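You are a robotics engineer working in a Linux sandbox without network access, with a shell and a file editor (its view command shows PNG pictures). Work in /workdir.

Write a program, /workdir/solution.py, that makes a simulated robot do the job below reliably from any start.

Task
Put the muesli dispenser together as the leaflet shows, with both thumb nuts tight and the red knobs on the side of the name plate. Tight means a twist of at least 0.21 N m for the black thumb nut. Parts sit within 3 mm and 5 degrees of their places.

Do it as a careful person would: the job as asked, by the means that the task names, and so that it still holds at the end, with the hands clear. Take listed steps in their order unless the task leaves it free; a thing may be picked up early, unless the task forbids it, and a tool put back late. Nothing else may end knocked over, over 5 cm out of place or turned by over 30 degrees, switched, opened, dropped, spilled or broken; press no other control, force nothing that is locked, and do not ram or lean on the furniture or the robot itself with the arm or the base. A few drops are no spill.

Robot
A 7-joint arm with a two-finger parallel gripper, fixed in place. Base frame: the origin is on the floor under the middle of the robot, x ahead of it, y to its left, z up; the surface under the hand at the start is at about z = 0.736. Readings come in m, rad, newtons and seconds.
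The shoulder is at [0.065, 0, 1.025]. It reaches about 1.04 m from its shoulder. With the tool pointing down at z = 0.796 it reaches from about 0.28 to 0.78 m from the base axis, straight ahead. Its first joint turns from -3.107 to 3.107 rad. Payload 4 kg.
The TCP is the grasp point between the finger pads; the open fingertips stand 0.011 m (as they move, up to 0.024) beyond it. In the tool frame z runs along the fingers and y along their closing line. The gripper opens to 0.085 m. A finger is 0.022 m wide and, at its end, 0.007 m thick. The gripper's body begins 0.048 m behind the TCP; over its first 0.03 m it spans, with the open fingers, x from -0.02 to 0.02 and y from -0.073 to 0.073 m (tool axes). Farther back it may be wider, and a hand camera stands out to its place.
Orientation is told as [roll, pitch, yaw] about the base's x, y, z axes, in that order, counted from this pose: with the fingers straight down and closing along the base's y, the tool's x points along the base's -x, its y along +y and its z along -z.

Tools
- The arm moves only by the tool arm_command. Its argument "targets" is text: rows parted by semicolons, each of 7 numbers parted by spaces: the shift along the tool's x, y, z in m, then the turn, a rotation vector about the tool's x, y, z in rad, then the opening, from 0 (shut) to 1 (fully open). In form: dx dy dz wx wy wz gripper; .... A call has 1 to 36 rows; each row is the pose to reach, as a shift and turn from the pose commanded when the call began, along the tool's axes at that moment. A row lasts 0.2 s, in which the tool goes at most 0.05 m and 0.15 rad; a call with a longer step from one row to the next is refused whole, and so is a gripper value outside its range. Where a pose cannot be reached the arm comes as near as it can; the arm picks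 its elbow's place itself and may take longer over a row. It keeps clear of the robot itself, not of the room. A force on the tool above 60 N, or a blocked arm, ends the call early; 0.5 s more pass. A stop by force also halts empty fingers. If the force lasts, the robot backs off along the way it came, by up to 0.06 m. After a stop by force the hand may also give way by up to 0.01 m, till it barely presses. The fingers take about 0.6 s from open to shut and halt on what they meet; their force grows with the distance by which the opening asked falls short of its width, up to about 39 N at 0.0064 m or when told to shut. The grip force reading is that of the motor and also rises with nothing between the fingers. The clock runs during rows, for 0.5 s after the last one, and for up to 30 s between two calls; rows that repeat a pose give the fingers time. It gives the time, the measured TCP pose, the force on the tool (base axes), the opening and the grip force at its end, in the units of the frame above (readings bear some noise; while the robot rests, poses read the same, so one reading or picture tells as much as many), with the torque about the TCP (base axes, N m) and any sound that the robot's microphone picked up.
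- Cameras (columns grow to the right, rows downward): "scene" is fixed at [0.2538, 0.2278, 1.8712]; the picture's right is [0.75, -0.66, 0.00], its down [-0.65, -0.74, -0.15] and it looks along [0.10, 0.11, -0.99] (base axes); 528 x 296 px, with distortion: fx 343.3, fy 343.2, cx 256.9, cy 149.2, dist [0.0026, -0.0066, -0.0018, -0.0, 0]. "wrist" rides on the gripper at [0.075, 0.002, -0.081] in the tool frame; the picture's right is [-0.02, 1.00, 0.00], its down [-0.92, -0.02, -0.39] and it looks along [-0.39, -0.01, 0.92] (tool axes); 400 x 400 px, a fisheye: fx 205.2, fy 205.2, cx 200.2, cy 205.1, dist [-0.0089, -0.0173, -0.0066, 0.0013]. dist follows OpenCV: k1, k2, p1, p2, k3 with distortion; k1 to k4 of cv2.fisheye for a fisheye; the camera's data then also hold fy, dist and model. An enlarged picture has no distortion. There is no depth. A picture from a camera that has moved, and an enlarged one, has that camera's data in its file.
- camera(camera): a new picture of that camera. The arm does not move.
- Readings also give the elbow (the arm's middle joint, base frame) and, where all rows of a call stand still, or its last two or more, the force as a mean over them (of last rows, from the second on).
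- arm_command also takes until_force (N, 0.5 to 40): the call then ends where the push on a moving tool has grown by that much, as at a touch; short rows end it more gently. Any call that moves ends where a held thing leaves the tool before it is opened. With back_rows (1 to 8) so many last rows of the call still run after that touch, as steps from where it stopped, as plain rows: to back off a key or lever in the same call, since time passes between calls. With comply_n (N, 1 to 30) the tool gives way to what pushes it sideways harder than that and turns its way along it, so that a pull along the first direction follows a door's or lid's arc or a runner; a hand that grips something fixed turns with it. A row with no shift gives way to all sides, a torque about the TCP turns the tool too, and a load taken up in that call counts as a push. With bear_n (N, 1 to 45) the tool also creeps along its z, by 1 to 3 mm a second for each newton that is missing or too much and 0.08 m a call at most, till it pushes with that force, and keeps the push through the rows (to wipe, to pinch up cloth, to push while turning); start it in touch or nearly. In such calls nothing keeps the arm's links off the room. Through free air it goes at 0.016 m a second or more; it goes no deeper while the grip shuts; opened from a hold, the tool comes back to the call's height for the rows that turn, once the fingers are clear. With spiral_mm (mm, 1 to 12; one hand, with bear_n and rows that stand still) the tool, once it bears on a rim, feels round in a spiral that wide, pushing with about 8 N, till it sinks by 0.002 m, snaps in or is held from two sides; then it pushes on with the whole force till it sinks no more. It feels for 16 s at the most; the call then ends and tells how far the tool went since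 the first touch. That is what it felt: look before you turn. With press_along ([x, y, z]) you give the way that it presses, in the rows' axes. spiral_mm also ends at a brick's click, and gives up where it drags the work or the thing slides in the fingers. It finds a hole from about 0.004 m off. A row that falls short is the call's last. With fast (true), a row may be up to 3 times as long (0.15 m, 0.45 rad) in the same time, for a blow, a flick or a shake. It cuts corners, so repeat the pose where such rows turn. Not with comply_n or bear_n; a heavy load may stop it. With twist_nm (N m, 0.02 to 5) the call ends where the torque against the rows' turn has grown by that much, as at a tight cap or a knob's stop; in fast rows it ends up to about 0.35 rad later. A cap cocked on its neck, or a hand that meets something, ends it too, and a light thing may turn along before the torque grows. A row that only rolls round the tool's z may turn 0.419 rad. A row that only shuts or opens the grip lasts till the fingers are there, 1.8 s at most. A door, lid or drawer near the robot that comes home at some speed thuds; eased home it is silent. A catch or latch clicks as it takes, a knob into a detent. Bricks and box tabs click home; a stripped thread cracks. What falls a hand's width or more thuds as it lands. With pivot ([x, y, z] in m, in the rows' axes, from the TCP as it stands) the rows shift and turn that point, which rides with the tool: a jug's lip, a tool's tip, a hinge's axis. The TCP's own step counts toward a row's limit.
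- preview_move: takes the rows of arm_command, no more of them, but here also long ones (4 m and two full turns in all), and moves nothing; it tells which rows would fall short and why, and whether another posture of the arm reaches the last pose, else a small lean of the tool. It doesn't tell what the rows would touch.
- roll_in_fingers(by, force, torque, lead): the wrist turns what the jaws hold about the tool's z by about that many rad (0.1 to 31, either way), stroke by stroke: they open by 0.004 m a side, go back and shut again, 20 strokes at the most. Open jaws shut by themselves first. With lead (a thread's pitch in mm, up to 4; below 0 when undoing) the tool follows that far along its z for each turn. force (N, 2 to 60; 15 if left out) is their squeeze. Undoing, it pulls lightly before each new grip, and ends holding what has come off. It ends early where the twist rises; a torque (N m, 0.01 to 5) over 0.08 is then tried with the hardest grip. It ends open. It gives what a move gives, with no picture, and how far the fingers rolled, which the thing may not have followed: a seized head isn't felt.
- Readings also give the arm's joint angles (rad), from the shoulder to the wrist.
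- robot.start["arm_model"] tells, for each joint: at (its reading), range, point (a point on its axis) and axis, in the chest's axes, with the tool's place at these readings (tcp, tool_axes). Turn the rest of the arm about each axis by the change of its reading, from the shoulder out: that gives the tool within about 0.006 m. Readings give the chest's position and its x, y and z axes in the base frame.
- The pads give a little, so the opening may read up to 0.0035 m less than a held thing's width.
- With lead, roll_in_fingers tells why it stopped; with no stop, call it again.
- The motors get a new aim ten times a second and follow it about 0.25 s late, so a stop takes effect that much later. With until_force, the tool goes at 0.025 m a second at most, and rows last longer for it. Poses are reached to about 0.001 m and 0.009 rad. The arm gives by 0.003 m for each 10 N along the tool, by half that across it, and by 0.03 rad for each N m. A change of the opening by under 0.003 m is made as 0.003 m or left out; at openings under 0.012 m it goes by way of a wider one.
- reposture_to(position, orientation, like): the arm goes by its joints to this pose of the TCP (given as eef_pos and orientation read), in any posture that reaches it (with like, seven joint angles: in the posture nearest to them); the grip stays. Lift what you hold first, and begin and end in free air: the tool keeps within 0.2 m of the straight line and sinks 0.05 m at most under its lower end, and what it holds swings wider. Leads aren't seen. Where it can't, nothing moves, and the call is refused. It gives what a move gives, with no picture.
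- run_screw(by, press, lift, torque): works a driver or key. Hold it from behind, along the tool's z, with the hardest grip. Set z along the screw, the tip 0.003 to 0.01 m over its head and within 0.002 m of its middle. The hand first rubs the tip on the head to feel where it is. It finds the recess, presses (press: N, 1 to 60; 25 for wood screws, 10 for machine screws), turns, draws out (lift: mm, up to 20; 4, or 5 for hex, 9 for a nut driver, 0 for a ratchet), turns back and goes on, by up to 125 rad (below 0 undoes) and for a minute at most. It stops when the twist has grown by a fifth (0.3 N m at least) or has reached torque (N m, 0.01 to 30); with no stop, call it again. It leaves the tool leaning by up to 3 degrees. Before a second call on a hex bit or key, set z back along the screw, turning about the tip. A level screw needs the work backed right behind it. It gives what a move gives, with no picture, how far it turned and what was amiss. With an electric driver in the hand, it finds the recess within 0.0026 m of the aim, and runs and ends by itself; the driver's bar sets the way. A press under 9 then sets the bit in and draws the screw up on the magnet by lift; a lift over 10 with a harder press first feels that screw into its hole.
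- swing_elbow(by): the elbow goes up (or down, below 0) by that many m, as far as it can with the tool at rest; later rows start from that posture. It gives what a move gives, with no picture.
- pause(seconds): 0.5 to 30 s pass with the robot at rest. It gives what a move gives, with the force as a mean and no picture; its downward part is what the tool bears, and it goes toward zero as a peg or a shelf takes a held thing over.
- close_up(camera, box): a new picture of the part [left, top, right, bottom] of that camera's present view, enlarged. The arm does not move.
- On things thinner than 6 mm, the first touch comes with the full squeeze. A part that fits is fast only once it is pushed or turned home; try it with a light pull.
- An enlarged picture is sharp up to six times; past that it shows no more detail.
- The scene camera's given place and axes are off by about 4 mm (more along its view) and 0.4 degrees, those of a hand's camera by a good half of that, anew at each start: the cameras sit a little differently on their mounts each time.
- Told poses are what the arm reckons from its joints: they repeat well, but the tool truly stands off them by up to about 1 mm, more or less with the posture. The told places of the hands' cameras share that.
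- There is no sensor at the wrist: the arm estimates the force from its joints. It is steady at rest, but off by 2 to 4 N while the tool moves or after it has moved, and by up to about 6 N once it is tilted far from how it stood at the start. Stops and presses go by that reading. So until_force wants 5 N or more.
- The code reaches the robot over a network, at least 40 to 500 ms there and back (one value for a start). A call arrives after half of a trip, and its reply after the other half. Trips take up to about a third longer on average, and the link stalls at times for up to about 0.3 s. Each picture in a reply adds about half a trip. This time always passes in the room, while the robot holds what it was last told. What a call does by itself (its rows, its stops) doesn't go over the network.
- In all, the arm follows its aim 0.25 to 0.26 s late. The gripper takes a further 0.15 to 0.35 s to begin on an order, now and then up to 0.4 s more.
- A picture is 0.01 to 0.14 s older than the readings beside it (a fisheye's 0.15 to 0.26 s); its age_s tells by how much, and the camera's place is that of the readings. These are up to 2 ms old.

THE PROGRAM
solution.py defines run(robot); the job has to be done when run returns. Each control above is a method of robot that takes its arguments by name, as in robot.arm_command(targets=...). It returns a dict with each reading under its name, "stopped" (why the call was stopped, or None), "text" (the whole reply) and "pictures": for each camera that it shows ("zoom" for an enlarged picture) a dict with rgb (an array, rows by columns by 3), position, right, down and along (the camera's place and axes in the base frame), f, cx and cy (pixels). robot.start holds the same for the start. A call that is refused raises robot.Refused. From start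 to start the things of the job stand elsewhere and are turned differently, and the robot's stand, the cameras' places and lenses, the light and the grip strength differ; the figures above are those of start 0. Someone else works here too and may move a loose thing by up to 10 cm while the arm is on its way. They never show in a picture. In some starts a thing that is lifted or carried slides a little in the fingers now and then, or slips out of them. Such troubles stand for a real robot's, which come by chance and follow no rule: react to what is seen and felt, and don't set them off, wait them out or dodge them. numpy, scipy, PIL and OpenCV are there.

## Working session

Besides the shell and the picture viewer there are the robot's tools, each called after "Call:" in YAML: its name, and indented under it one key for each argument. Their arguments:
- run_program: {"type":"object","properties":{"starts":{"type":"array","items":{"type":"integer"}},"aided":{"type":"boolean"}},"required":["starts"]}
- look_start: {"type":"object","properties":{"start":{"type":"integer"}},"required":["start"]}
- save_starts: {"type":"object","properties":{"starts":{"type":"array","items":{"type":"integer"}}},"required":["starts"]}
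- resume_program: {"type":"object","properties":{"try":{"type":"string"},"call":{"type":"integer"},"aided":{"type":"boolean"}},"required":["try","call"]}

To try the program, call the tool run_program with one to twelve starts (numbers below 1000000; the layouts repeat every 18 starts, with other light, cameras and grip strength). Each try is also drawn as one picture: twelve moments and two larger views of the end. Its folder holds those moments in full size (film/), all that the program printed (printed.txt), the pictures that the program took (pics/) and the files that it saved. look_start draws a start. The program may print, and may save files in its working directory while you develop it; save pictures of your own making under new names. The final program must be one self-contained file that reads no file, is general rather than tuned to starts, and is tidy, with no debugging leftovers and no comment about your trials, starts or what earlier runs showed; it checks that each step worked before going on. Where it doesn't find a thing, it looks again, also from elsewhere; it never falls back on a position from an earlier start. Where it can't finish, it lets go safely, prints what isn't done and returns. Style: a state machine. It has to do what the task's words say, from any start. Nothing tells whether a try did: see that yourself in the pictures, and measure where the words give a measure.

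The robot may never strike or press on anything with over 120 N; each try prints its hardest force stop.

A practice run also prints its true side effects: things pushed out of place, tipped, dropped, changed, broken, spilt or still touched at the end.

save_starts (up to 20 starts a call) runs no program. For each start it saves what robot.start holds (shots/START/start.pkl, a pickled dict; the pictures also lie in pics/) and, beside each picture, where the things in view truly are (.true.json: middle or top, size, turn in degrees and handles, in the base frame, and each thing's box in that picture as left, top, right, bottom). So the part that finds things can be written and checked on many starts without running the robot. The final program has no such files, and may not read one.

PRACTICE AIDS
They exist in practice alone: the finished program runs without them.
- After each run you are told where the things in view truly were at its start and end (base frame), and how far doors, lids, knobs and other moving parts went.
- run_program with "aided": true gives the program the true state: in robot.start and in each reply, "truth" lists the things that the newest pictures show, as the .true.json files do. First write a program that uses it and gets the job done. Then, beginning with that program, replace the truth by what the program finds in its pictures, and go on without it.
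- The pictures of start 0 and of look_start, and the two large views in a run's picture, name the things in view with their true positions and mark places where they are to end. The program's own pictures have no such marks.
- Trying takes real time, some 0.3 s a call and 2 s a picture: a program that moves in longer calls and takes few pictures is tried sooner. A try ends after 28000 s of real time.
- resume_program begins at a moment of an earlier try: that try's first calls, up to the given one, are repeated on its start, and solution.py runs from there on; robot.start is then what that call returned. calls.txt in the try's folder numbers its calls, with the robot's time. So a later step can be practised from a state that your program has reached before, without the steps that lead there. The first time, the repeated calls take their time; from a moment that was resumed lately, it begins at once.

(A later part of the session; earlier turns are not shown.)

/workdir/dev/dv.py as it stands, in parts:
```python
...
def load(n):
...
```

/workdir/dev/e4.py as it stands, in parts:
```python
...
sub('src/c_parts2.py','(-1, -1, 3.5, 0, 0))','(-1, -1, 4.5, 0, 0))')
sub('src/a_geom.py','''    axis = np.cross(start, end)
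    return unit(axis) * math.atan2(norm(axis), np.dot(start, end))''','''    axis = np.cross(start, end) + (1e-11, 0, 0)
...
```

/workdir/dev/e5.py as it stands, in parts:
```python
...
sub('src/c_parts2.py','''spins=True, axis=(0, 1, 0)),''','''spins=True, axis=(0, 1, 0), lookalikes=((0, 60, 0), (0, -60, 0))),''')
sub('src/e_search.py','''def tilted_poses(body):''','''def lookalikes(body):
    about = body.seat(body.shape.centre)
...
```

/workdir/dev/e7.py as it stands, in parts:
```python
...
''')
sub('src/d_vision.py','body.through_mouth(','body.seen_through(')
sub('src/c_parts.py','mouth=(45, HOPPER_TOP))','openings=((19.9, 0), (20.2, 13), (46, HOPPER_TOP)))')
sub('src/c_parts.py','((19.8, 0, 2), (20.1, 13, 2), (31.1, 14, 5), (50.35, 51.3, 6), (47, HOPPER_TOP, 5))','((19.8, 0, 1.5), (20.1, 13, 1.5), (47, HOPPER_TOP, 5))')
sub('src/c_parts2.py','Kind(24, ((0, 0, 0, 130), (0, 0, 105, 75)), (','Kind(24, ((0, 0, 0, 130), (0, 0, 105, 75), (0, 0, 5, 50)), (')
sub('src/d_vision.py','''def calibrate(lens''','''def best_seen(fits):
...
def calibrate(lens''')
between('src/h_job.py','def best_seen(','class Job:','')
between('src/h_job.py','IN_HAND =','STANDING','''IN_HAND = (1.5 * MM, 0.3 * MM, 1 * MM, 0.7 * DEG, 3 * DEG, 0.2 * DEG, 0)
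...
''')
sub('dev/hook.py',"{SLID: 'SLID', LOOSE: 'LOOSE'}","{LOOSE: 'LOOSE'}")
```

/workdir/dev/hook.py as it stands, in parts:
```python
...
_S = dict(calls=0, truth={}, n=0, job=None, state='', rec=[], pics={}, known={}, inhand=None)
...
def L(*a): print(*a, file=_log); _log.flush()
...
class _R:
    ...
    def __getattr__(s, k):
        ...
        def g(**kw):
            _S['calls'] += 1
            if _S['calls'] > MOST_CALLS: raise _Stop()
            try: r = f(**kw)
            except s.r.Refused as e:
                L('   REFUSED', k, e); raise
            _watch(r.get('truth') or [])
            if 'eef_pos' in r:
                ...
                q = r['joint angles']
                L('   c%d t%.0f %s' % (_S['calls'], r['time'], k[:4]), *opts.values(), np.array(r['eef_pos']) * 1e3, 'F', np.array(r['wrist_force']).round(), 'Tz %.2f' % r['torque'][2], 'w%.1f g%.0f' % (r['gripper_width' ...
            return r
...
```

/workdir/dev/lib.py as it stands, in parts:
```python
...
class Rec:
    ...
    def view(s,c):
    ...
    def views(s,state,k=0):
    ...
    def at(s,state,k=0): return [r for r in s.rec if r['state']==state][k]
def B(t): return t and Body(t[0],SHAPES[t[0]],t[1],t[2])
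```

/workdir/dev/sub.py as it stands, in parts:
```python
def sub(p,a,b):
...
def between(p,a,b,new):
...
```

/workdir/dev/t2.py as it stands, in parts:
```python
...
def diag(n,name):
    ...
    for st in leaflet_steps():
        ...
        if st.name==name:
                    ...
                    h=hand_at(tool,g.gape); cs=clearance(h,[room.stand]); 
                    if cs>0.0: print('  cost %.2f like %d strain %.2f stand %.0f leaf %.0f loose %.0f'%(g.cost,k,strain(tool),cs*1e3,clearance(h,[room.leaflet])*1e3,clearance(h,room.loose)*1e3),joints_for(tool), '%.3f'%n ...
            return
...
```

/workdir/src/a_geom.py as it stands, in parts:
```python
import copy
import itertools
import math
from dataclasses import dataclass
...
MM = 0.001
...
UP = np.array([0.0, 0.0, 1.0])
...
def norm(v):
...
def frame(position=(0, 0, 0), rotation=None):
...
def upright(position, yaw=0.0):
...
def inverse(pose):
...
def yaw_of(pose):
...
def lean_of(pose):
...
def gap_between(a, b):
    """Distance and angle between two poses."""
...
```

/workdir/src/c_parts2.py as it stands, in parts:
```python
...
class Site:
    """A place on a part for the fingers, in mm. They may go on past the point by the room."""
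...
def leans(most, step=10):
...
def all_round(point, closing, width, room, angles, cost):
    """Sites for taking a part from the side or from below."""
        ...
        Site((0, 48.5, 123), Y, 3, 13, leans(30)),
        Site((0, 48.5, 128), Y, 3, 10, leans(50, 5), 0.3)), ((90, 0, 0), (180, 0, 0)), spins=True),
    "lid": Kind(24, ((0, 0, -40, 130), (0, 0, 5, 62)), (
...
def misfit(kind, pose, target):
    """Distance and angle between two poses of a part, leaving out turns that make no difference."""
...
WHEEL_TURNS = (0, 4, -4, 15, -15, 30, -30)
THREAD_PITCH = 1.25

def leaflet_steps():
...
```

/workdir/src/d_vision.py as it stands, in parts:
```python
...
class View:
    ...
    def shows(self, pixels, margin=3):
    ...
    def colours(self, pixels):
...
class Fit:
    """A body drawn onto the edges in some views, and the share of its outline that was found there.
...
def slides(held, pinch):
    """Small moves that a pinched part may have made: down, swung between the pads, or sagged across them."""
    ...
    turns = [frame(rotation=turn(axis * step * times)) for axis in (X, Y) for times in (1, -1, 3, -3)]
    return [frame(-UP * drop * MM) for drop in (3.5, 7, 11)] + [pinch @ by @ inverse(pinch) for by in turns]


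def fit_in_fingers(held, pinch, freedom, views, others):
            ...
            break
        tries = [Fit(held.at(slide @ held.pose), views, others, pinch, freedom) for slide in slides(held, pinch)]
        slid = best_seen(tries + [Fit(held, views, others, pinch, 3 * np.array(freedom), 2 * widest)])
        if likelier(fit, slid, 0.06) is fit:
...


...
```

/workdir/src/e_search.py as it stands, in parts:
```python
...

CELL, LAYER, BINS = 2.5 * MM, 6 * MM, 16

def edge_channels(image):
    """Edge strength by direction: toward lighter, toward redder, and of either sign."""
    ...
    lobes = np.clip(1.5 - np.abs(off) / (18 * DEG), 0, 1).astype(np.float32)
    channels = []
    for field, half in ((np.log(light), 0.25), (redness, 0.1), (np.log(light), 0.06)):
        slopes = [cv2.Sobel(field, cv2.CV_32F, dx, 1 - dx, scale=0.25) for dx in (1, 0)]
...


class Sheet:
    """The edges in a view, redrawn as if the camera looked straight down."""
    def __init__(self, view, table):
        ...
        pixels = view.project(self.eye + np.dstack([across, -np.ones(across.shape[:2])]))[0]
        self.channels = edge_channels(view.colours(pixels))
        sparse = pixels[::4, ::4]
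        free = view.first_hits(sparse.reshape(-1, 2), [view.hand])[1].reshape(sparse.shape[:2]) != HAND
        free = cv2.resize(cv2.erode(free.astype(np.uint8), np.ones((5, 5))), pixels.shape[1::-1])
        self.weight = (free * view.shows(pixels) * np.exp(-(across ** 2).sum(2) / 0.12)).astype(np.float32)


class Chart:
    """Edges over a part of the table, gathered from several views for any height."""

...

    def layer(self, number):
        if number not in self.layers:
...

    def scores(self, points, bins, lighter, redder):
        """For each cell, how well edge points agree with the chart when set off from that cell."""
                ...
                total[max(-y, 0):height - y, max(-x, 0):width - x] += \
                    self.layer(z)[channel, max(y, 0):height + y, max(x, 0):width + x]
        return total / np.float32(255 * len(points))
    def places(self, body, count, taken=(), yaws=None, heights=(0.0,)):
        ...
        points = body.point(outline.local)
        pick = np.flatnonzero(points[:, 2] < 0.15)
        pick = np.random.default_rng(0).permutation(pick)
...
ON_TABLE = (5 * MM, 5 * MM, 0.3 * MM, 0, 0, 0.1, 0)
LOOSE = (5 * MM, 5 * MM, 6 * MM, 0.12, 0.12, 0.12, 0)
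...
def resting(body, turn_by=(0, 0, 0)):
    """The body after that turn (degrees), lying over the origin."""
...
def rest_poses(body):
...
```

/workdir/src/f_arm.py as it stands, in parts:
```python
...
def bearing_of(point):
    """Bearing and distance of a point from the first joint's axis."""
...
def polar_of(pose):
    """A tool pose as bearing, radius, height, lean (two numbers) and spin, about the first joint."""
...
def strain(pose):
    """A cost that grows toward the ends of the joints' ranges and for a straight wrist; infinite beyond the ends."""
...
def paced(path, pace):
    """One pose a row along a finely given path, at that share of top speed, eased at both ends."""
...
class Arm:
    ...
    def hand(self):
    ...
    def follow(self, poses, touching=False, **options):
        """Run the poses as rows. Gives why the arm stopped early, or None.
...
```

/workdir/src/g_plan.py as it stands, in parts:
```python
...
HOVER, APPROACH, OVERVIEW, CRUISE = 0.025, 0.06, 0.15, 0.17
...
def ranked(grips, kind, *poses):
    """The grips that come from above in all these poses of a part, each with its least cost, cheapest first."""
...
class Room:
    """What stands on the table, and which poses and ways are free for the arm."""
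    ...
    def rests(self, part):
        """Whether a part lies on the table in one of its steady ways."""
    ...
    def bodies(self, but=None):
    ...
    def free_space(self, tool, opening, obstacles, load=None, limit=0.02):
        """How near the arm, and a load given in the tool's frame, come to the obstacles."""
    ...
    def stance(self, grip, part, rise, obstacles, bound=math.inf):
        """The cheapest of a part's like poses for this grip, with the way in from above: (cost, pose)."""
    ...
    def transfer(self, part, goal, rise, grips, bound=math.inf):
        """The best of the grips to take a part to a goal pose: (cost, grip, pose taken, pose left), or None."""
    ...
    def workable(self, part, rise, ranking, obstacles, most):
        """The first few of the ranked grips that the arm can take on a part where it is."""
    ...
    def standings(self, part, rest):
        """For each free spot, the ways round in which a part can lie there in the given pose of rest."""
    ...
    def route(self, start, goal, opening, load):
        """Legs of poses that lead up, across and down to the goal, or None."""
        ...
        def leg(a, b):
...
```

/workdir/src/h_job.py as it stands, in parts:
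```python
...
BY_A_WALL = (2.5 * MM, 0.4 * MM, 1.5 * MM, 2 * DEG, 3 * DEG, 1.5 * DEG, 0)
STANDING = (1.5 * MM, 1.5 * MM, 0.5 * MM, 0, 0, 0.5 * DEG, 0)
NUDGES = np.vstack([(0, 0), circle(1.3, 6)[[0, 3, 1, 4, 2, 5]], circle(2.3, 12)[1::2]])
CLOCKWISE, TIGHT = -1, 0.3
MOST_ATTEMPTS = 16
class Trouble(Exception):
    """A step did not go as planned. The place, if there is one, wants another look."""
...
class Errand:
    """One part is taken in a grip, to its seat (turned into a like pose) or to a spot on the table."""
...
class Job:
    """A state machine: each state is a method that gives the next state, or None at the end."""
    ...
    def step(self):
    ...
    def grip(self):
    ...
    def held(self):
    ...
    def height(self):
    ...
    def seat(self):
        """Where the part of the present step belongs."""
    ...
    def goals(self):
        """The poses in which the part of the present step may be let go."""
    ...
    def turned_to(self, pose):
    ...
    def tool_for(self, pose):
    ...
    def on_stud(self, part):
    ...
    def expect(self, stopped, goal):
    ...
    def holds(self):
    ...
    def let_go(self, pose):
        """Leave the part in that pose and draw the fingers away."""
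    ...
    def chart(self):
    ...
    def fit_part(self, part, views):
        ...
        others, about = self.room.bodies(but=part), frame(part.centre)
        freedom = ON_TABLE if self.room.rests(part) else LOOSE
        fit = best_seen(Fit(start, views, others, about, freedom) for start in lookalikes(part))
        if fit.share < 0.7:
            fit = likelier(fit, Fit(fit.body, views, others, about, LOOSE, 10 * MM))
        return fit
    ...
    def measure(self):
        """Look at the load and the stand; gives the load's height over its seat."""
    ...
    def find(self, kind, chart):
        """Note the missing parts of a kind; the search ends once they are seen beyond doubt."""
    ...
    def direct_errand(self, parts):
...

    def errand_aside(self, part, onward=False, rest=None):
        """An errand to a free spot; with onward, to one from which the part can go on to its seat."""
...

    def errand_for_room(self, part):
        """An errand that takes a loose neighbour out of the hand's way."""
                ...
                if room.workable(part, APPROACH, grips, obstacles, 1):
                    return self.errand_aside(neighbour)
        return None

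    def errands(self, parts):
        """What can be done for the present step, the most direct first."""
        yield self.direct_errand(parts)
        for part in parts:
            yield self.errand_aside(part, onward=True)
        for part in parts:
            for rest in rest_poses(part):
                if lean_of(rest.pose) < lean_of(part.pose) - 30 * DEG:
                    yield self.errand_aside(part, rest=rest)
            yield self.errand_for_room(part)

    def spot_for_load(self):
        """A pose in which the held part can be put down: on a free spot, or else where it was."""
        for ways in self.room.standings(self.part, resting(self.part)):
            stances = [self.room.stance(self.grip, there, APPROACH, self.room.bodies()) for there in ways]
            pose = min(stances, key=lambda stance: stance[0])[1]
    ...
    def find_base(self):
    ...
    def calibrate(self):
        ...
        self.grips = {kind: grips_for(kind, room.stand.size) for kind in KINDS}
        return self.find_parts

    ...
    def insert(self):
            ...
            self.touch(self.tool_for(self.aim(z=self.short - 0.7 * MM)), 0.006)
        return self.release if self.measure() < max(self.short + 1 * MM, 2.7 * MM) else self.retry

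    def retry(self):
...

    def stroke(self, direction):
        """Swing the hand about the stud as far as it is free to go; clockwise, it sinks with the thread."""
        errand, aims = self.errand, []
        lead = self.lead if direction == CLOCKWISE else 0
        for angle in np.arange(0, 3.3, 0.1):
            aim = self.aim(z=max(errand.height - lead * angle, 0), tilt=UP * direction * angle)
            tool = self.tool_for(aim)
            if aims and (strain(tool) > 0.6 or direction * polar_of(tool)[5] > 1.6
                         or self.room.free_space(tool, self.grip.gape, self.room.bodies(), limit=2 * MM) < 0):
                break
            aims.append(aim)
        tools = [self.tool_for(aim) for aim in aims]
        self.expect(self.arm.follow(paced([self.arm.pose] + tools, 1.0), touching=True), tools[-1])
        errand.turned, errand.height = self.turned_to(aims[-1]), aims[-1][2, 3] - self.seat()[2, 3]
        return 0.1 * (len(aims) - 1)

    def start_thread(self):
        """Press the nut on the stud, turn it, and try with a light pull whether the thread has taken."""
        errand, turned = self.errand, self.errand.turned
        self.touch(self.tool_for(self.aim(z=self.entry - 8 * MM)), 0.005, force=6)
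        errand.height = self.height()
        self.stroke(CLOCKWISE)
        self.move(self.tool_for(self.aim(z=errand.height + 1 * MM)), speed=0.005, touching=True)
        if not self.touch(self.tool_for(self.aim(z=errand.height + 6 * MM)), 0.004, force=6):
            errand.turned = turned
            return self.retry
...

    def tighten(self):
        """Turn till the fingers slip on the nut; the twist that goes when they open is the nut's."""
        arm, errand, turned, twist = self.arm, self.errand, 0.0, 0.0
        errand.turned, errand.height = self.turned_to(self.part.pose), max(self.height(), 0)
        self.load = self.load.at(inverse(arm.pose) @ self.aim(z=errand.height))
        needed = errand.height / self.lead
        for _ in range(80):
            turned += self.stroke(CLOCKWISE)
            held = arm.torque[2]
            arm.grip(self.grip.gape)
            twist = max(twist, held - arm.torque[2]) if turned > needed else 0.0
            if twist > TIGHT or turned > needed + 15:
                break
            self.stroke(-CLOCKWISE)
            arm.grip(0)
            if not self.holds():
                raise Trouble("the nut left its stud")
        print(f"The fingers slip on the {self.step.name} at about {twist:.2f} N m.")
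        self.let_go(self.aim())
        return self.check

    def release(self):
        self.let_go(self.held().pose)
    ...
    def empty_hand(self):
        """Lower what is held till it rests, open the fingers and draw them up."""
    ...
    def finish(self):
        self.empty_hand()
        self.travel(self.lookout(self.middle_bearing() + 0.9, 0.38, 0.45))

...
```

View /workdir/tmp/m.png

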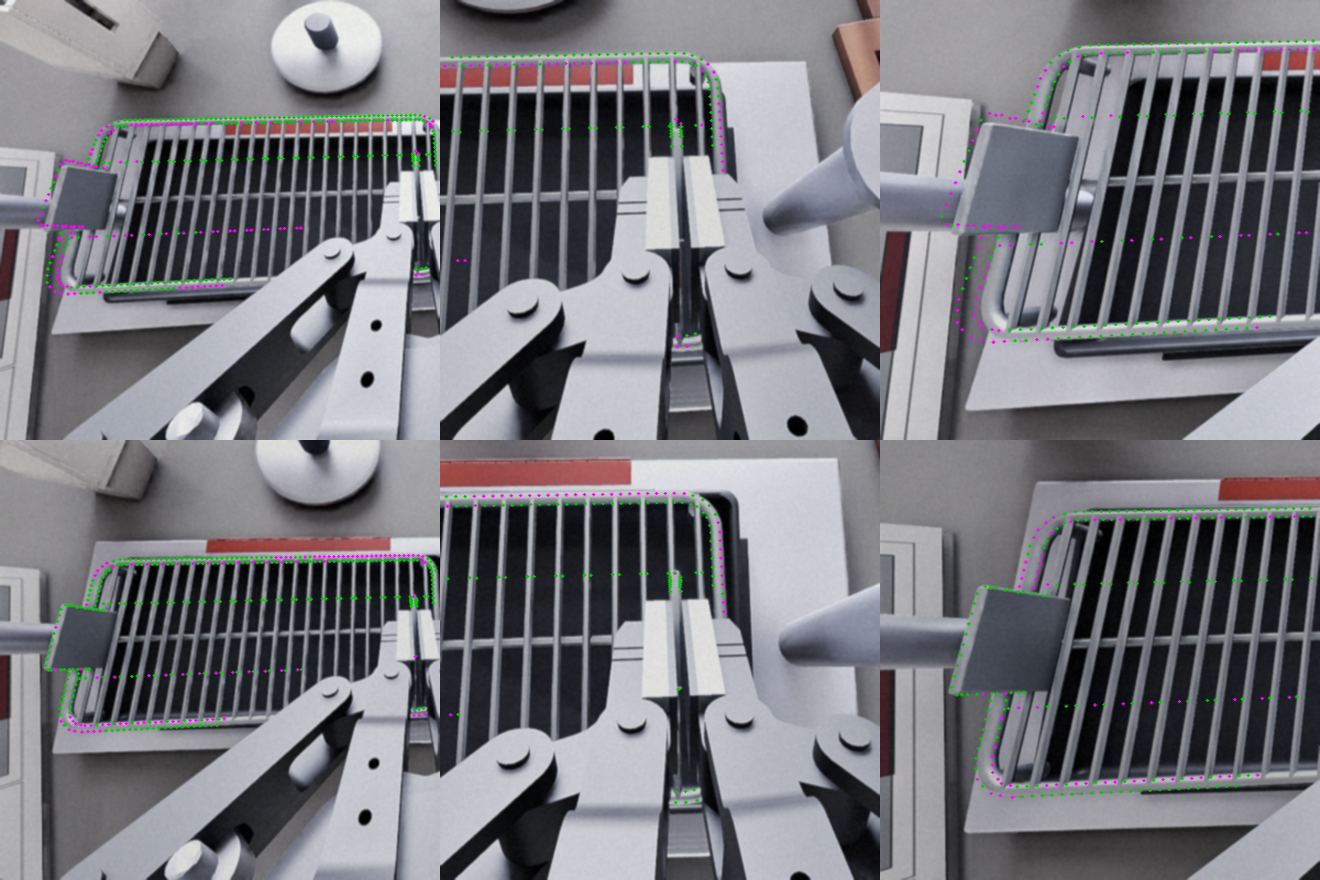

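```bash
cd /workdir/dev; cat > e8.py <<'EOF'
from sub import *
sub('src/d_vision.py','for drop in (3.5, 7, 11)]','for drop in (3.5, 7, 10.5, 14)]')
sub('src/d_vision.py','''        tries = [Fit(held.at(slide @ held.pose), views, others, pinch, freedom) for slide in slides(held, pinch)]
''','''        tries = [Fit(held.at(by @ held.pose), views, others, pinch, freedom, widest) for by in slides(held, pinch)]
''')
# memory
sub('src/a_geom.py','import copy\n','import copy\nimport functools\n')
sub('src/e_search.py','''        self.channels = edge_channels(view.colours(pixels))
''','')
sub('src/e_search.py','''        self.weight = (free * view.shows(pixels) * np.exp(-(across ** 2).sum(2) / 0.12)).astype(np.float32)
''','''        weight = (free * view.shows(pixels) * np.exp(-(across ** 2).sum(2) / 0.12)).astype(np.float32)
        shrink = functools.partial(cv2.resize, dsize=None, fx=0.7, fy=0.7)
        self.weight, self.channels = shrink(weight), np.array(list(map(shrink, edge_channels(view.colours(pixels)))))
        self.low, self.step = self.low + 0.2 * self.step, self.step / 0.7
''')
between('src/e_search.py','    channels = []\n','class Sheet:','''    either = lobes.reshape(2, BINS // 2, -1).max(0)
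    for field, half, directions in ((np.log(light), 0.25, lobes), (redness, 0.1, lobes), (np.log(light), 0.06, either)):
        size, angle = cv2.cartToPolar(*[cv2.Sobel(field, cv2.CV_32F, dx, 1 - dx, scale=0.25) for dx in (1, 0)])
        size, angle = np.maximum(size - 0.03, 0), (angle * 128 / math.pi).astype(int) % 256
        for lobe in directions:
            channel = (lobe[angle] * (255 * size / (size + half))).astype(np.uint8)
            yield cv2.GaussianBlur(cv2.dilate(channel, np.ones((3, 3))), (0, 0), 1.0)


''')
between('src/e_search.py','    def layer(self','    def scores(','''    def layer(self, number, channel):
        """One channel at one height. They are made eight at a time, and the oldest are dropped."""
        key = number, channel // 8
        if key not in self.layers:
            if len(self.layers) * 8 * math.prod(self.cells) > CHART_BYTES:
                del self.layers[next(iter(self.layers))]
            total, weights = np.zeros((8, *self.cells), np.float32), np.full(self.cells, 1e-9, np.float32)
            for sheet in self.sheets:
                drop = max(sheet.eye[2] - self.table - number * LAYER, 0.01)
                x, y = [np.rint(((axis - eye) / drop - low) / sheet.step).astype(int)
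                        for axis, eye, low in zip(self.axes, sheet.eye, sheet.low)]
                rows = slice(*np.searchsorted(y, (0, sheet.weight.shape[0])))
                columns = slice(*np.searchsorted(x, (0, sheet.weight.shape[1])))
                weight = sheet.weight[y[rows]][:, x[columns]]
                total[:, rows, columns] += sheet.channels[8 * key[1]:][:8, y[rows]][:, :, x[columns]] * weight
                weights[rows, columns] += weight
            self.layers[key] = (total / weights).astype(np.uint8)
        self.layers[key] = self.layers.pop(key)
        return self.layers[key][channel % 8]

''')
sub('src/e_search.py','self.layer(z)[channel, max','self.layer(z, channel)[max')
sub('src/e_search.py','CELL, LAYER, BINS = 2.5 * MM, 6 * MM, 16','CELL, LAYER, BINS, CHART_BYTES = 2.5 * MM, 6 * MM, 16, 80e6')
sub('src/e_search.py','pick = np.flatnonzero(points[:, 2] < 0.15)','pick = np.flatnonzero(points[:, 2] < (0.09 if body.kind == "leaflet" else 0.15))')
# hopper neck
sub('src/c_parts2.py','''        Site((0, 48.5, 128), Y, 3, 10, leans(50, 5), 0.3)), ((90''','''        Site((0, 48.5, 128), Y, 3, 10, leans(50, 5), 0.3),
        *all_round((0, 0, 11), Y, 62, 9, (-135, -120, -105, -90, 90, 105, 120, 135), 1.0)), ((90''')
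# errands
between('src/h_job.py','    def errand_aside(','    def errand_for_room(','''    def errand_aside(self, part, rest, next_grips=()):
        """An errand to a pose of rest on a free spot, where one of the next grips can be taken."""
        room, obstacles = self.room, self.room.bodies(but=part)
        takers = room.workable(part, APPROACH, ranked(self.grips[part.kind], part.kind, part.pose, rest.pose), obstacles, 8)
        for ways in room.standings(part, rest) if takers else ():
            best, bound = None, math.inf
            for there in ways:
                later = min([grip.cost + room.stance(grip, there, APPROACH, obstacles)[0] for grip in next_grips], default=0)
                plan = later < bound and room.transfer(part, there.pose, APPROACH, takers, bound - later)
                if plan:
                    bound, best = plan[0] + later, plan
            if best:
                part.pose = best[2]
                return Errand(part, best[1], spot=best[3])
        return None

    def errand_to_regrip(self, part):
        """An errand that stands a part where it can be taken in a grip that suits its seat."""
        for goal in self.goals():
            ranking = ranked(self.grips[part.kind], part.kind, goal)
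            grips = self.room.workable(part.at(goal), self.entry, ranking, self.room.bodies(but=part), 6)
            if grips:
                return self.errand_aside(part, resting(part), grips)
        return None

''')
sub('src/h_job.py','return self.errand_aside(neighbour)','return self.errand_aside(neighbour, resting(neighbour))')
between('src/h_job.py','    def errands(','    def spot_for_load(','''    def errands(self, parts):
        """What can be done for the present step, the surest first."""
        toppled = [part for part in parts if misfit(part.kind, part.pose, upright(part.position, yaw_of(part.pose)))[1] > 1]
        if not toppled:
            yield self.direct_errand(parts)
        yield from map(self.errand_to_regrip, parts)
        for part in toppled:
            yield self.errand_aside(part, resting(part))
            yield self.direct_errand([part])
            for rest in rest_poses(part)[1:]:
                grips = [grip for _, grip in ranked(self.grips[part.kind], part.kind, rest.pose, frame())[:8]]
                yield grips and self.errand_aside(part, rest, grips)
        yield from map(self.errand_for_room, parts)

''')
sub('src/h_job.py','STANDING = (','ON_STUD = (0.7 * MM, 0.7 * MM, 1.5 * MM, 0, 0, 0.1, 0)\nSTANDING = (')
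sub('src/h_job.py','''        freedom = ON_TABLE if self.room.rests(part) else LOOSE
''','''        freedom = ON_TABLE if self.room.rests(part) else LOOSE
        if self.on_stud(part):
            part, freedom = part.at(upright(part.position, yaw_of(part.pose))), ON_STUD
''')
sub('src/h_job.py','''        return self.release if self.measure() < max(self.short + 1 * MM, 2.7 * MM) else self.retry
''','''        # A part that sticks again and again deep in its guide is let go; the check after that decides.
        leeway = max(self.short + 1 * MM, 2.7 * MM, min(self.errand.misses, 3) * self.entry / 14)
        return self.release if self.measure() < leeway else self.retry
''')
between('src/h_job.py','    def stroke(','    def start_thread(','''    def stroke(self, direction):
        """Swing the hand about the stud as far as it is free to go; clockwise, it sinks with the thread.

        Gives the angle, and whether the twist on the way rose to that of a tight nut.
        """
        arm, errand, aims = self.arm, self.errand, []
        lead, watch = (self.lead, {"twist_nm": TIGHT}) if direction == CLOCKWISE else (0, {})
        for angle in np.arange(0, 3.3, 0.1):
            aim = self.aim(z=max(errand.height - lead * angle, 0), tilt=UP * direction * angle)
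            tool = self.tool_for(aim)
            if aims and (strain(tool) > 0.6 or direction * polar_of(tool)[5] > 1.6
                         or self.room.free_space(tool, self.grip.gape, self.room.bodies(), limit=2 * MM) < 0):
                break
            aims.append(aim)
        tools = [self.tool_for(aim) for aim in aims]
        stopped = arm.follow(paced([arm.pose] + tools, 1.0), touching=True, **watch)
        resisted = bool(stopped) and ("twist" in stopped or "torque" in stopped)
        if resisted:
            reached = np.argmin([gap_between(arm.pose, tool)[1] for tool in tools])
            stopped = arm.follow(paced([arm.pose] + tools[reached + 1:-1] + tools[-1:], 1.0), touching=True)
        self.expect(stopped, tools[-1])
        errand.turned, errand.height = self.turned_to(aims[-1]), aims[-1][2, 3] - self.seat()[2, 3]
        return 0.1 * (len(aims) - 1), resisted

''')
between('src/h_job.py','    def tighten(','    def release(','''    def tighten(self):
        """Run the nut down its whole thread, and on till it resists in two strokes in a row."""
        arm, errand, turned, resisted = self.arm, self.errand, 0.0, []
        errand.turned, errand.height = self.turned_to(self.part.pose), max(self.height(), 0)
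        self.load = self.load.at(inverse(arm.pose) @ self.aim(z=errand.height))
        for _ in range(80):
            angle, hard = self.stroke(CLOCKWISE)
            turned, resisted = turned + angle, resisted + [hard]
            if turned > THREAD_TURN and all(resisted[-2:]) or turned > 1.5 * THREAD_TURN:
                break
            arm.grip(self.grip.gape)
            self.stroke(-CLOCKWISE)
            arm.grip(0)
            if not self.holds():
                raise Trouble("the nut left its stud")
        if not any(resisted[-4:]):
            print(f"The fingers slip on the {self.step.name} before the twist reads {TIGHT} N m.")
        self.let_go(self.aim())
        return self.check

''')
sub('src/h_job.py','CLOCKWISE, TIGHT = -1, 0.3','CLOCKWISE, TIGHT = -1, 0.25')
sub('src/c_parts2.py','THREAD_PITCH = 1.25','THREAD_PITCH, THREAD_TURN = 1.25, 37.0')
sub('src/h_job.py','+ 0.9, 0.38, 0.45))','+ 0.9, 0.46, 0.45))')
sub('dev/hook.py',"str(r['stopped'])[8:60]","str(r['stopped'])[8:90]")
EOF
grep -q CHART_BYTES ../src/e_search.py || python3 e8.py
cat > drop.py <<'EOF'

# development only: lets parts fall on purpose to exercise the recovery, and skips steps that fail
MOST_CALLS, MOST_TROUBLES, THREAD_TURN, MOST_ATTEMPTS = 1400, 99, 1.0, 9
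DROP = dict(pan=0.4, grate=0.4, deck=0.4, nut=0.5, chute=0.6, wheel=0.6, hopper=0.8, lid=0.7)
_D = dict(done=set(), rng=None)
_travel = Job.travel
def _tr(s, goal):
    if _S['state'] == 'bring' and s.step.name not in _D['done']:
        _D['done'].add(s.step.name); rng = _D['rng'] = _D['rng'] or np.random.default_rng(int(s.room.table * 1e7))
        if rng.random() < DROP.get(s.step.kind, 0):
            share = 0 if rng.random() < 0.4 else rng.uniform(0.2, 1)
            rows = [p for leg in s.room.route(s.arm.pose, goal, s.arm.opening, s.load) if max(gap_between(leg[0], leg[-1])) > 1e-4 for p in paced(leg, 0.7)]
            s.arm.follow(rows[:int(share * len(rows))]); h = s.held()
            L('## DROP', s.step.name, 'share %.2f height %.0f at' % (share, (h.bottom - s.room.table) * 1e3), h.centre * 1e3)
            s.arm.grip(s.grip.width + 0.012); s.arm.grip(0); raise Trouble('test drop')
    _travel(s, goal)
Job.travel = _tr
_seen_home = Job.seen_home
Job.seen_home = lambda s: s.step.kind == 'nut' or _seen_home(s)
_finish = Job.finish
def finish(s):
    if not s.steps or s.step.kind == 'deck' or not s.grips: return _finish(s)
    L('## SKIP', s.step.name); s.empty_hand(); gone = [s.step.name]
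    for st in s.steps:
        if st.support in gone: gone.append(st.name)
    s.steps = [st for st in s.steps if st.name not in gone]
    for b in sorted(s.room.loose, key=lambda b: s.room.rests(b) and lean_of(b.pose) < 0.1):
        if sum(o.kind == b.kind for o in s.room.loose) > sum(st.kind == b.kind for st in s.steps):
            s.room.loose.remove(b); _D.setdefault('left', []).append(b)
    s.attempts, s.focus = 0, None
    return s.choose
Job.finish = finish
_bodies = Room.bodies
Room.bodies = lambda s, but=None: _bodies(s, but) + _D.get('left', [])
EOF
python3 mem.py; cat > det.py <<'EOF'
from lib import *
for nm in sys.argv[1:]:
    R=Rec(nm); r=R.at('find_parts'); j=Job.__new__(Job); j.room=Room(r['table']); j.views=R.views('survey'); j.focus=None; j.steps=leaflet_steps(); j.built={'base':np.eye(4)}; j.mirages=[]
    t0=time.time(); j.middle_bearing=lambda: bearing_of(np.mean([v.hand.position for v in j.views],0))[0]; j.find_base()
    s=['leaf %.0f'%(norm(j.room.leaflet.centre-B(r['leaflet']).centre)*1e3)]; j.room.stand=B(r['stand']); ch=j.chart()
    for k in ("deck", "pan", "grate", "hopper", "lid", "chute", "wheel", "nut"):
        s+=['%s %.2f/%.0f'%(k[:2],f.share,1e3*min(norm(f.body.centre-t['centre']) for n,t in R.d['truth'][k] if n<60)) for f in j.find(k,ch)]
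    print(nm[-3:],*s,'t%.0f'%(time.time()-t0),flush=True)
EOF
python3 det.py 016_start{108,109,110,111} & python3 det.py 016_start{112,114,116}; wait; grep -rh "twist" ../runs/0*/printed.txt ../runs/0*/log.txt 2>/dev/null | cut -c1-200 | head -3
```

```text
start 84 84
views 178 178
16 (400, 400, 3)
chart 262 248
[(40, 382, 377), (40, 349, 332), (40, 368, 351), (40, 342, 304)] 77.654
base 275 275
13
leaf 327 327
38
112 leaf 0 de 0.93/2 pa 0.96/1 gr 0.83/2 ho 0.90/1 ho 0.86/1 li 0.94/1 li 0.92/1 ch 0.96/1 ch 0.87/1 wh 0.89/1 wh 0.89/1 nu 0.90/0 nu 0.85/1 t14
108 leaf 0 de 0.95/1 pa 0.67/1 gr 0.95/1 ho 0.88/1 ho 0.81/1 li 0.96/1 li 0.96/1 ch 0.93/1 ch 0.92/1 wh 0.90/1 wh 0.87/1 nu 0.96/1 nu 0.83/2 t14
114 leaf 8 de 0.94/1 pa 0.79/2 gr 0.87/1 ho 0.86/2 ho 0.85/2 li 0.94/1 li 0.94/1 ch 0.89/2 ch 0.79/1 wh 0.93/2 wh 0.91/2 nu 0.85/2 nu 0.81/1 t13
109 leaf 10 de 0.93/0 pa 0.66/0 gr 0.86/2 ho 0.91/1 ho 0.88/1 li 0.96/1 li 0.93/1 ch 0.94/2 ch 0.80/1 wh 0.90/0 wh 0.90/1 nu 0.83/0 nu 0.83/1 t14
110 leaf 0 de 0.96/2 pa 0.84/2 gr 0.84/2 ho 0.85/3 ho 0.80/2 li 0.89/3 li 0.84/2 ch 0.85/2 ch 0.80/1 wh 0.92/2 wh 0.84/2 nu 0.87/2 nu 0.85/3 t14
116 leaf 0 de 0.87/2 pa 0.58/2 gr 0.91/1 ho 0.79/2 ho 0.75/1 li 0.96/1 li 0.94/1 ch 0.82/2 ch 0.66/1 wh 0.87/1 wh 0.82/2 nu 0.85/2 nu 0.76/1 t16
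111 leaf 0 de 0.96/2 pa 0.87/1 gr 0.91/2 ho 0.83/1 ho 0.75/1 li 0.94/1 li 0.90/1 ch 0.89/1 ch 0.83/0 wh 0.91/2 wh 0.88/1 nu 0.98/1 nu 0.89/0 t15
   c180 t425 roll {'by': 25, 'force': 20, 'torque': 0.35, 'lead': 1.25} [501.8 153.4 902.3] F [-1.  -1.1  1.4] T [ 0.08 -0.03  0.01] w38.0 q3 0.94 q7 -2.43 STOP the twist at the wrist rose to the torq
   c212 t633 roll {'by': 25, 'force': 20, 'torque': 0.35, 'lead': 1.25} [ 520.8 -101.7  904.2] F [-0.5 -2.7  0.5] T [ 0.45 -0.09  0.07] w38.0 q3 0.93 q7 -2.34 STOP the twist at the wrist rose to the t
   c4 t258 arm_ {'twist_nm': 0.3} [502.5 153.9 905.7] F [ 0.9 -3.1  2.2] T [0.46 0.05 0.08] w24.8 q3 0.75 q7 -1.97   
```

```bash
cd /workdir && ls && wc -l src/*.py dev/*.py && cat mk.sh && cat dev/drop.py && cat dev/hook.py
```

```text
__pycache__
dev
lg.sh
mk.sh
mont.py
pics
runs
shots
solution.py
src
st.sh
start0
tmp
    97 src/a_geom.py
   202 src/b_shape.py
   195 src/c_parts.py
   132 src/c_parts2.py
   291 src/d_vision.py
   184 src/e_search.py
   194 src/f_arm.py
   191 src/g_plan.py
   683 src/h_job.py
     8 dev/det.py
    34 dev/drop.py
    23 dev/dv.py
    30 dev/e1.py
    35 dev/e2.py
    22 dev/e3.py
   287 dev/e4.py
   110 dev/e5.py
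    32 dev/e6.py
    64 dev/e7.py
   156 dev/e8.py
     1 dev/few.py
    18 dev/fing.py
   106 dev/hook.py
    26 dev/hp.py
    12 dev/hp2.py
    31 dev/ih.py
     8 dev/ih2.py
     7 dev/ih3.py
     7 dev/ih4.py
    30 dev/lib.py
   114 dev/mdl.py
     9 dev/mem.py
    17 dev/pan.py
    36 dev/pl.py
     9 dev/plot.py
    13 dev/seq.py
     4 dev/sub.py
     8 dev/t.py
    13 dev/t1.py
    10 dev/t10.py
     5 dev/t11.py
    16 dev/t12.py
    19 dev/t2.py
    14 dev/t3.py
     4 dev/t4.py
    15 dev/t5.py
     8 dev/t6.py
    23 dev/t7.py
     7 dev/t8.py
    39 dev/t9.py
    17 dev/tw.py
    42 dev/x0.py
    86 dev/x1.py
    17 dev/x2.py
  3761 total
#!/bin/bash
cd /workdir; export LC_ALL=C
cat src/*.py > solution.py
if [ "$1" != final ]; then cat dev/hook.py "$@" >> solution.py; fi
python3 -m py_compile solution.py && wc -l solution.py

# development only: lets parts fall on purpose to exercise the recovery, and skips steps that fail
MOST_CALLS, MOST_TROUBLES, THREAD_TURN, MOST_ATTEMPTS = 1400, 99, 1.0, 9
DROP = dict(pan=0.4, grate=0.4, deck=0.4, nut=0.5, chute=0.6, wheel=0.6, hopper=0.8, lid=0.7)
_D = dict(done=set(), rng=None)
_travel = Job.travel
def _tr(s, goal):
    if _S['state'] == 'bring' and s.step.name not in _D['done']:
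        _D['done'].add(s.step.name); rng = _D['rng'] = _D['rng'] or np.random.default_rng(int(s.room.table * 1e7))
        if rng.random() < DROP.get(s.step.kind, 0):
            share = 0 if rng.random() < 0.4 else rng.uniform(0.2, 1)
            rows = [p for leg in s.room.route(s.arm.pose, goal, s.arm.opening, s.load) if max(gap_between(leg[0], leg[-1])) > 1e-4 for p in paced(leg, 0.7)]
            s.arm.follow(rows[:int(share * len(rows))]); h = s.held()
            L('## DROP', s.step.name, 'share %.2f height %.0f at' % (share, (h.bottom - s.room.table) * 1e3), h.centre * 1e3)
            s.arm.grip(s.grip.width + 0.012); s.arm.grip(0); raise Trouble('test drop')
    _travel(s, goal)
Job.travel = _tr
_seen_home = Job.seen_home
Job.seen_home = lambda s: s.step.kind == 'nut' or _seen_home(s)
_finish = Job.finish
def finish(s):
    if not s.steps or s.step.kind == 'deck' or not s.grips: return _finish(s)
    L('## SKIP', s.step.name); s.empty_hand(); gone = [s.step.name]
    for st in s.steps:
        if st.support in gone: gone.append(st.name)
    s.steps = [st for st in s.steps if st.name not in gone]
    for b in sorted(s.room.loose, key=lambda b: s.room.rests(b) and lean_of(b.pose) < 0.1):
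        if sum(o.kind == b.kind for o in s.room.loose) > sum(st.kind == b.kind for st in s.steps):
            s.room.loose.remove(b); _D.setdefault('left', []).append(b)
    s.attempts, s.focus = 0, None
    return s.choose
Job.finish = finish
_bodies = Room.bodies
Room.bodies = lambda s, but=None: _bodies(s, but) + _D.get('left', [])

# ================= development hooks (not part of the final program)
import pickle, time, traceback
np.set_printoptions(suppress=True, precision=1, linewidth=200)
_log = open('log.txt', 'w')
_S = dict(calls=0, truth={}, n=0, job=None, state='', rec=[], pics={}, known={}, inhand=None)
MOST_CALLS = 1500
MOST_TROUBLES = 8
class _Stop(BaseException): pass
def L(*a): print(*a, file=_log); _log.flush()
def _watch(truth):
    job = _S['job']
    for t in truth:
        k = t['name'].split()[-1]; c = np.array(t['centre']); _S['truth'].setdefault(k, []).append((_S['calls'], t))
        known = _S['known'].setdefault(k, [])
        if job and job.load and job.load.kind == k and norm(job.held().centre - c) < 0.25 and all(norm(c - o) > 0.004 for o in known): continue
        if all(norm(c - o) > 0.004 for o in known):
            if job and job.grips and _S['state'] not in ('release', 'check', 'set_down', 'inspect'): L('## NEWPLACE', k, c * 1e3, 'yaw', t['yaw'], 'tilt', t['tilt'], 'call', _S['calls'])
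            known.append(c)
class _R:
    def __init__(s, r): s.r = r; s.Refused = r.Refused; s.start = r.start
    def __getattr__(s, k):
        f = getattr(s.r, k)
        def g(**kw):
            _S['calls'] += 1
            if _S['calls'] > MOST_CALLS: raise _Stop()
            try: r = f(**kw)
            except s.r.Refused as e:
                L('   REFUSED', k, e); raise
            _watch(r.get('truth') or [])
            if 'eef_pos' in r:
                opts = {a: b for a, b in kw.items() if a not in ('targets', 'like', 'position', 'orientation')}
                extra = {a: b for a, b in r.items() if not a.startswith('stopped') and a not in ('time', 'eef_pos', 'orientation', 'wrist_force', 'mean force', 'torque', 'gripper_width', 'gripper_force', 'joint angles', 'elbow', 'stopped', 'text', 'pictures', 'truth', "joints allow a turn about the tool's z of", 'chest position', 'chest axes')}
                q = r['joint angles']
                L('   c%d t%.0f %s' % (_S['calls'], r['time'], k[:4]), *opts.values(), np.array(r['eef_pos']) * 1e3, 'F', np.array(r['wrist_force']).round(), 'Tz %.2f' % r['torque'][2], 'w%.1f g%.0f' % (r['gripper_width'] * 1e3, r['gripper_force']), 'q3567', np.array([q[2], q[4], q[5], q[6]]), 'STOP ' + str(r['stopped'])[8:90] if r['stopped'] else '', 'EXTRA ' + str(extra)[:200] if extra else '')
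            return r
        return g
def _overlay(v, b, others):
    im = np.ascontiguousarray(v.image[:, :, ::-1].astype('u1'))
    ol = Outline(v, b, others)
    if len(ol):
        ol.match(0.001); P, g, t, sp, _ = ol.misses(0.0004)
        for u, tt in zip(v.project(P)[0], t): cv2.circle(im, tuple(int(x) for x in u * 8), 6, (0, 200, 0) if tt > 0.12 else (255, 0, 255), -1, cv2.LINE_AA, 3)
    return im
def _true(b):
    c = [(n, t) for n, t in _S['truth'].get(b.kind, [])[-12:] if n >= _S['calls'] - 3]
    if not c: return ''
    mid = b.point(SHAPES[b.kind].centre)
    t = min(c[::-1], key=lambda e: norm(mid - e[1]['centre']) > 0.02)[1]
    return 'true %s tilt %s/%.1f yaw %.1f' % (((mid - t['centre']) * 1e3).round(1), t['tilt'], lean_of(b.pose) / DEG, wrap(yaw_of(b.pose) / DEG - t['yaw'], 360 / KINDS[b.kind].copies))
_view_init = View.__init__
def _vi(s, picture, lens, hand):
    _view_init(s, picture, lens, hand); s.call = _S['calls']
    if lens.name != 'above':
        _S['pics'][s.call] = dict({k: v for k, v in picture.items() if k != 'rgb'}, png=cv2.imencode('.png', picture['rgb'])[1], tool=hand.pose, width=_S['job'].arm.opening, cam=lens.name, truth=[t for v in _S['truth'].values() for n, t in v[-6:] if n >= _S['calls'] - 3])
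View.__init__ = _vi
_fit_init = Fit.__init__
def _fi(s, body, views, others, *a, **k):
    _fit_init(s, body, views, others, *a, **k); s._views, s._others, s._from, s._free = list(views), others, body.pose, tuple(a[1])
Fit.__init__ = _fi
def _show(tag, s):
    d = inverse(s._from) @ s.body.pose
    L('  %s%d %s %.2f/%d moved' % (tag, _S['n'], s.body.kind, s.share, s.count), d[:3, 3] * 1e3, turn_vector(d[:3, :3]) / DEG, _true(s.body), {LOOSE: 'LOOSE'}.get(s._free, ''))
    if s._views: cv2.imwrite('f%03d.jpg' % _S['n'], np.hstack([_overlay(v, s.body, s._others) for v in s._views[-3:]]), [1, 88])
    _S['n'] += 1
def _wrap(name):
    f = getattr(Job, name)
    def g(s, *a):
        fit = f(s, *a); _show(name, fit); return fit
    setattr(Job, name, g)
for _n in ('fit_stand', 'fit_part', 'fit_load', 'fit_seated'): _wrap(_n)
_find = Job.find
def _fd(s, kind, chart):
    t0 = time.process_time(); found = _find(s, kind, chart)
    for fit in found:
        L('  found', kind, fit.body.centre * 1e3, 'lean %.0f share %.2f cpu %.0f' % (lean_of(fit.body.pose) / DEG, fit.share, time.process_time() - t0))
        if s.attempts: _show('find', fit)
    return found
Job.find = _fd
_measure = Job.measure
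def _me(s):
    g = s.gripped; h = _measure(s); off = inverse(s.aim()) @ s.held().pose
    L('  OFF', off[:3, 3] * 1e3, turn_vector(off[:3, :3]) / DEG, 'SLID' if s.gripped is not g else ''); return h
Job.measure = _me
def _b(b): return b and (b.kind, b.pose, b.size)
def _enter(s, state):
    _S['job'] = s; _S['state'] = state.__name__; r = s.room
    L('== %s [%s] call %d cpu %.0f' % (state.__name__, s.steps[0].name if s.steps else '', _S['calls'], time.process_time()))
    _S['rec'].append(dict(state=state.__name__, call=_S['calls'], left=len(s.steps), table=r.table, stand=_b(r.stand), leaflet=_b(r.leaflet), loose=[_b(b) for b in r.loose], load=_b(s.load), gripped=s.gripped, pinch=s.errand and s.grip.pinch, built=dict(s.built), error=s.arm.lenses['wrist'].error, mount=s.arm.mount, focus=s.focus, top=r.known_top))
    if state.__name__ == 'approach': L('  grip', s.part.kind, 'cost %.2f w %.1f' % (s.grip.cost, s.grip.width * 1e3), 'polar %s' % (polar_of(s.part.pose @ s.grip.pose) / (DEG, MM, MM, DEG, DEG, DEG)).round(), 'ASIDE' if s.errand.spot is not None else '')
    name = s.steps and s.step.name
    if state.__name__ == 'accept':
        off = inverse(s.seat()) @ s.wanted()[0].pose; L('  ACCEPT', name, off[:3, 3] * 1e3, 'askew %.1f' % (misfit(s.step.kind, s.wanted()[0].pose, s.seat())[1] / DEG))
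    try: return state()
    except Exception as e:
        L('!! TROUBLE', state.__name__, name, e); _S['troubles'] = _S.get('troubles', 0) + 1
        if _S['troubles'] >= MOST_TROUBLES: s.attempts = 99
        raise
Job.enter = _enter
_run = run
def run(robot):
    t0 = time.time(); _watch(robot.start.get('truth') or [])
    try: _run(_R(robot))
    except (Exception, _Stop): L(traceback.format_exc()); print(traceback.format_exc()[-300:])
    L('END real %.0f' % (time.time() - t0))
    pickle.dump(dict(rec=_S['rec'], pics=_S['pics'], truth=_S['truth']), open('rec.pkl', 'wb'))
```

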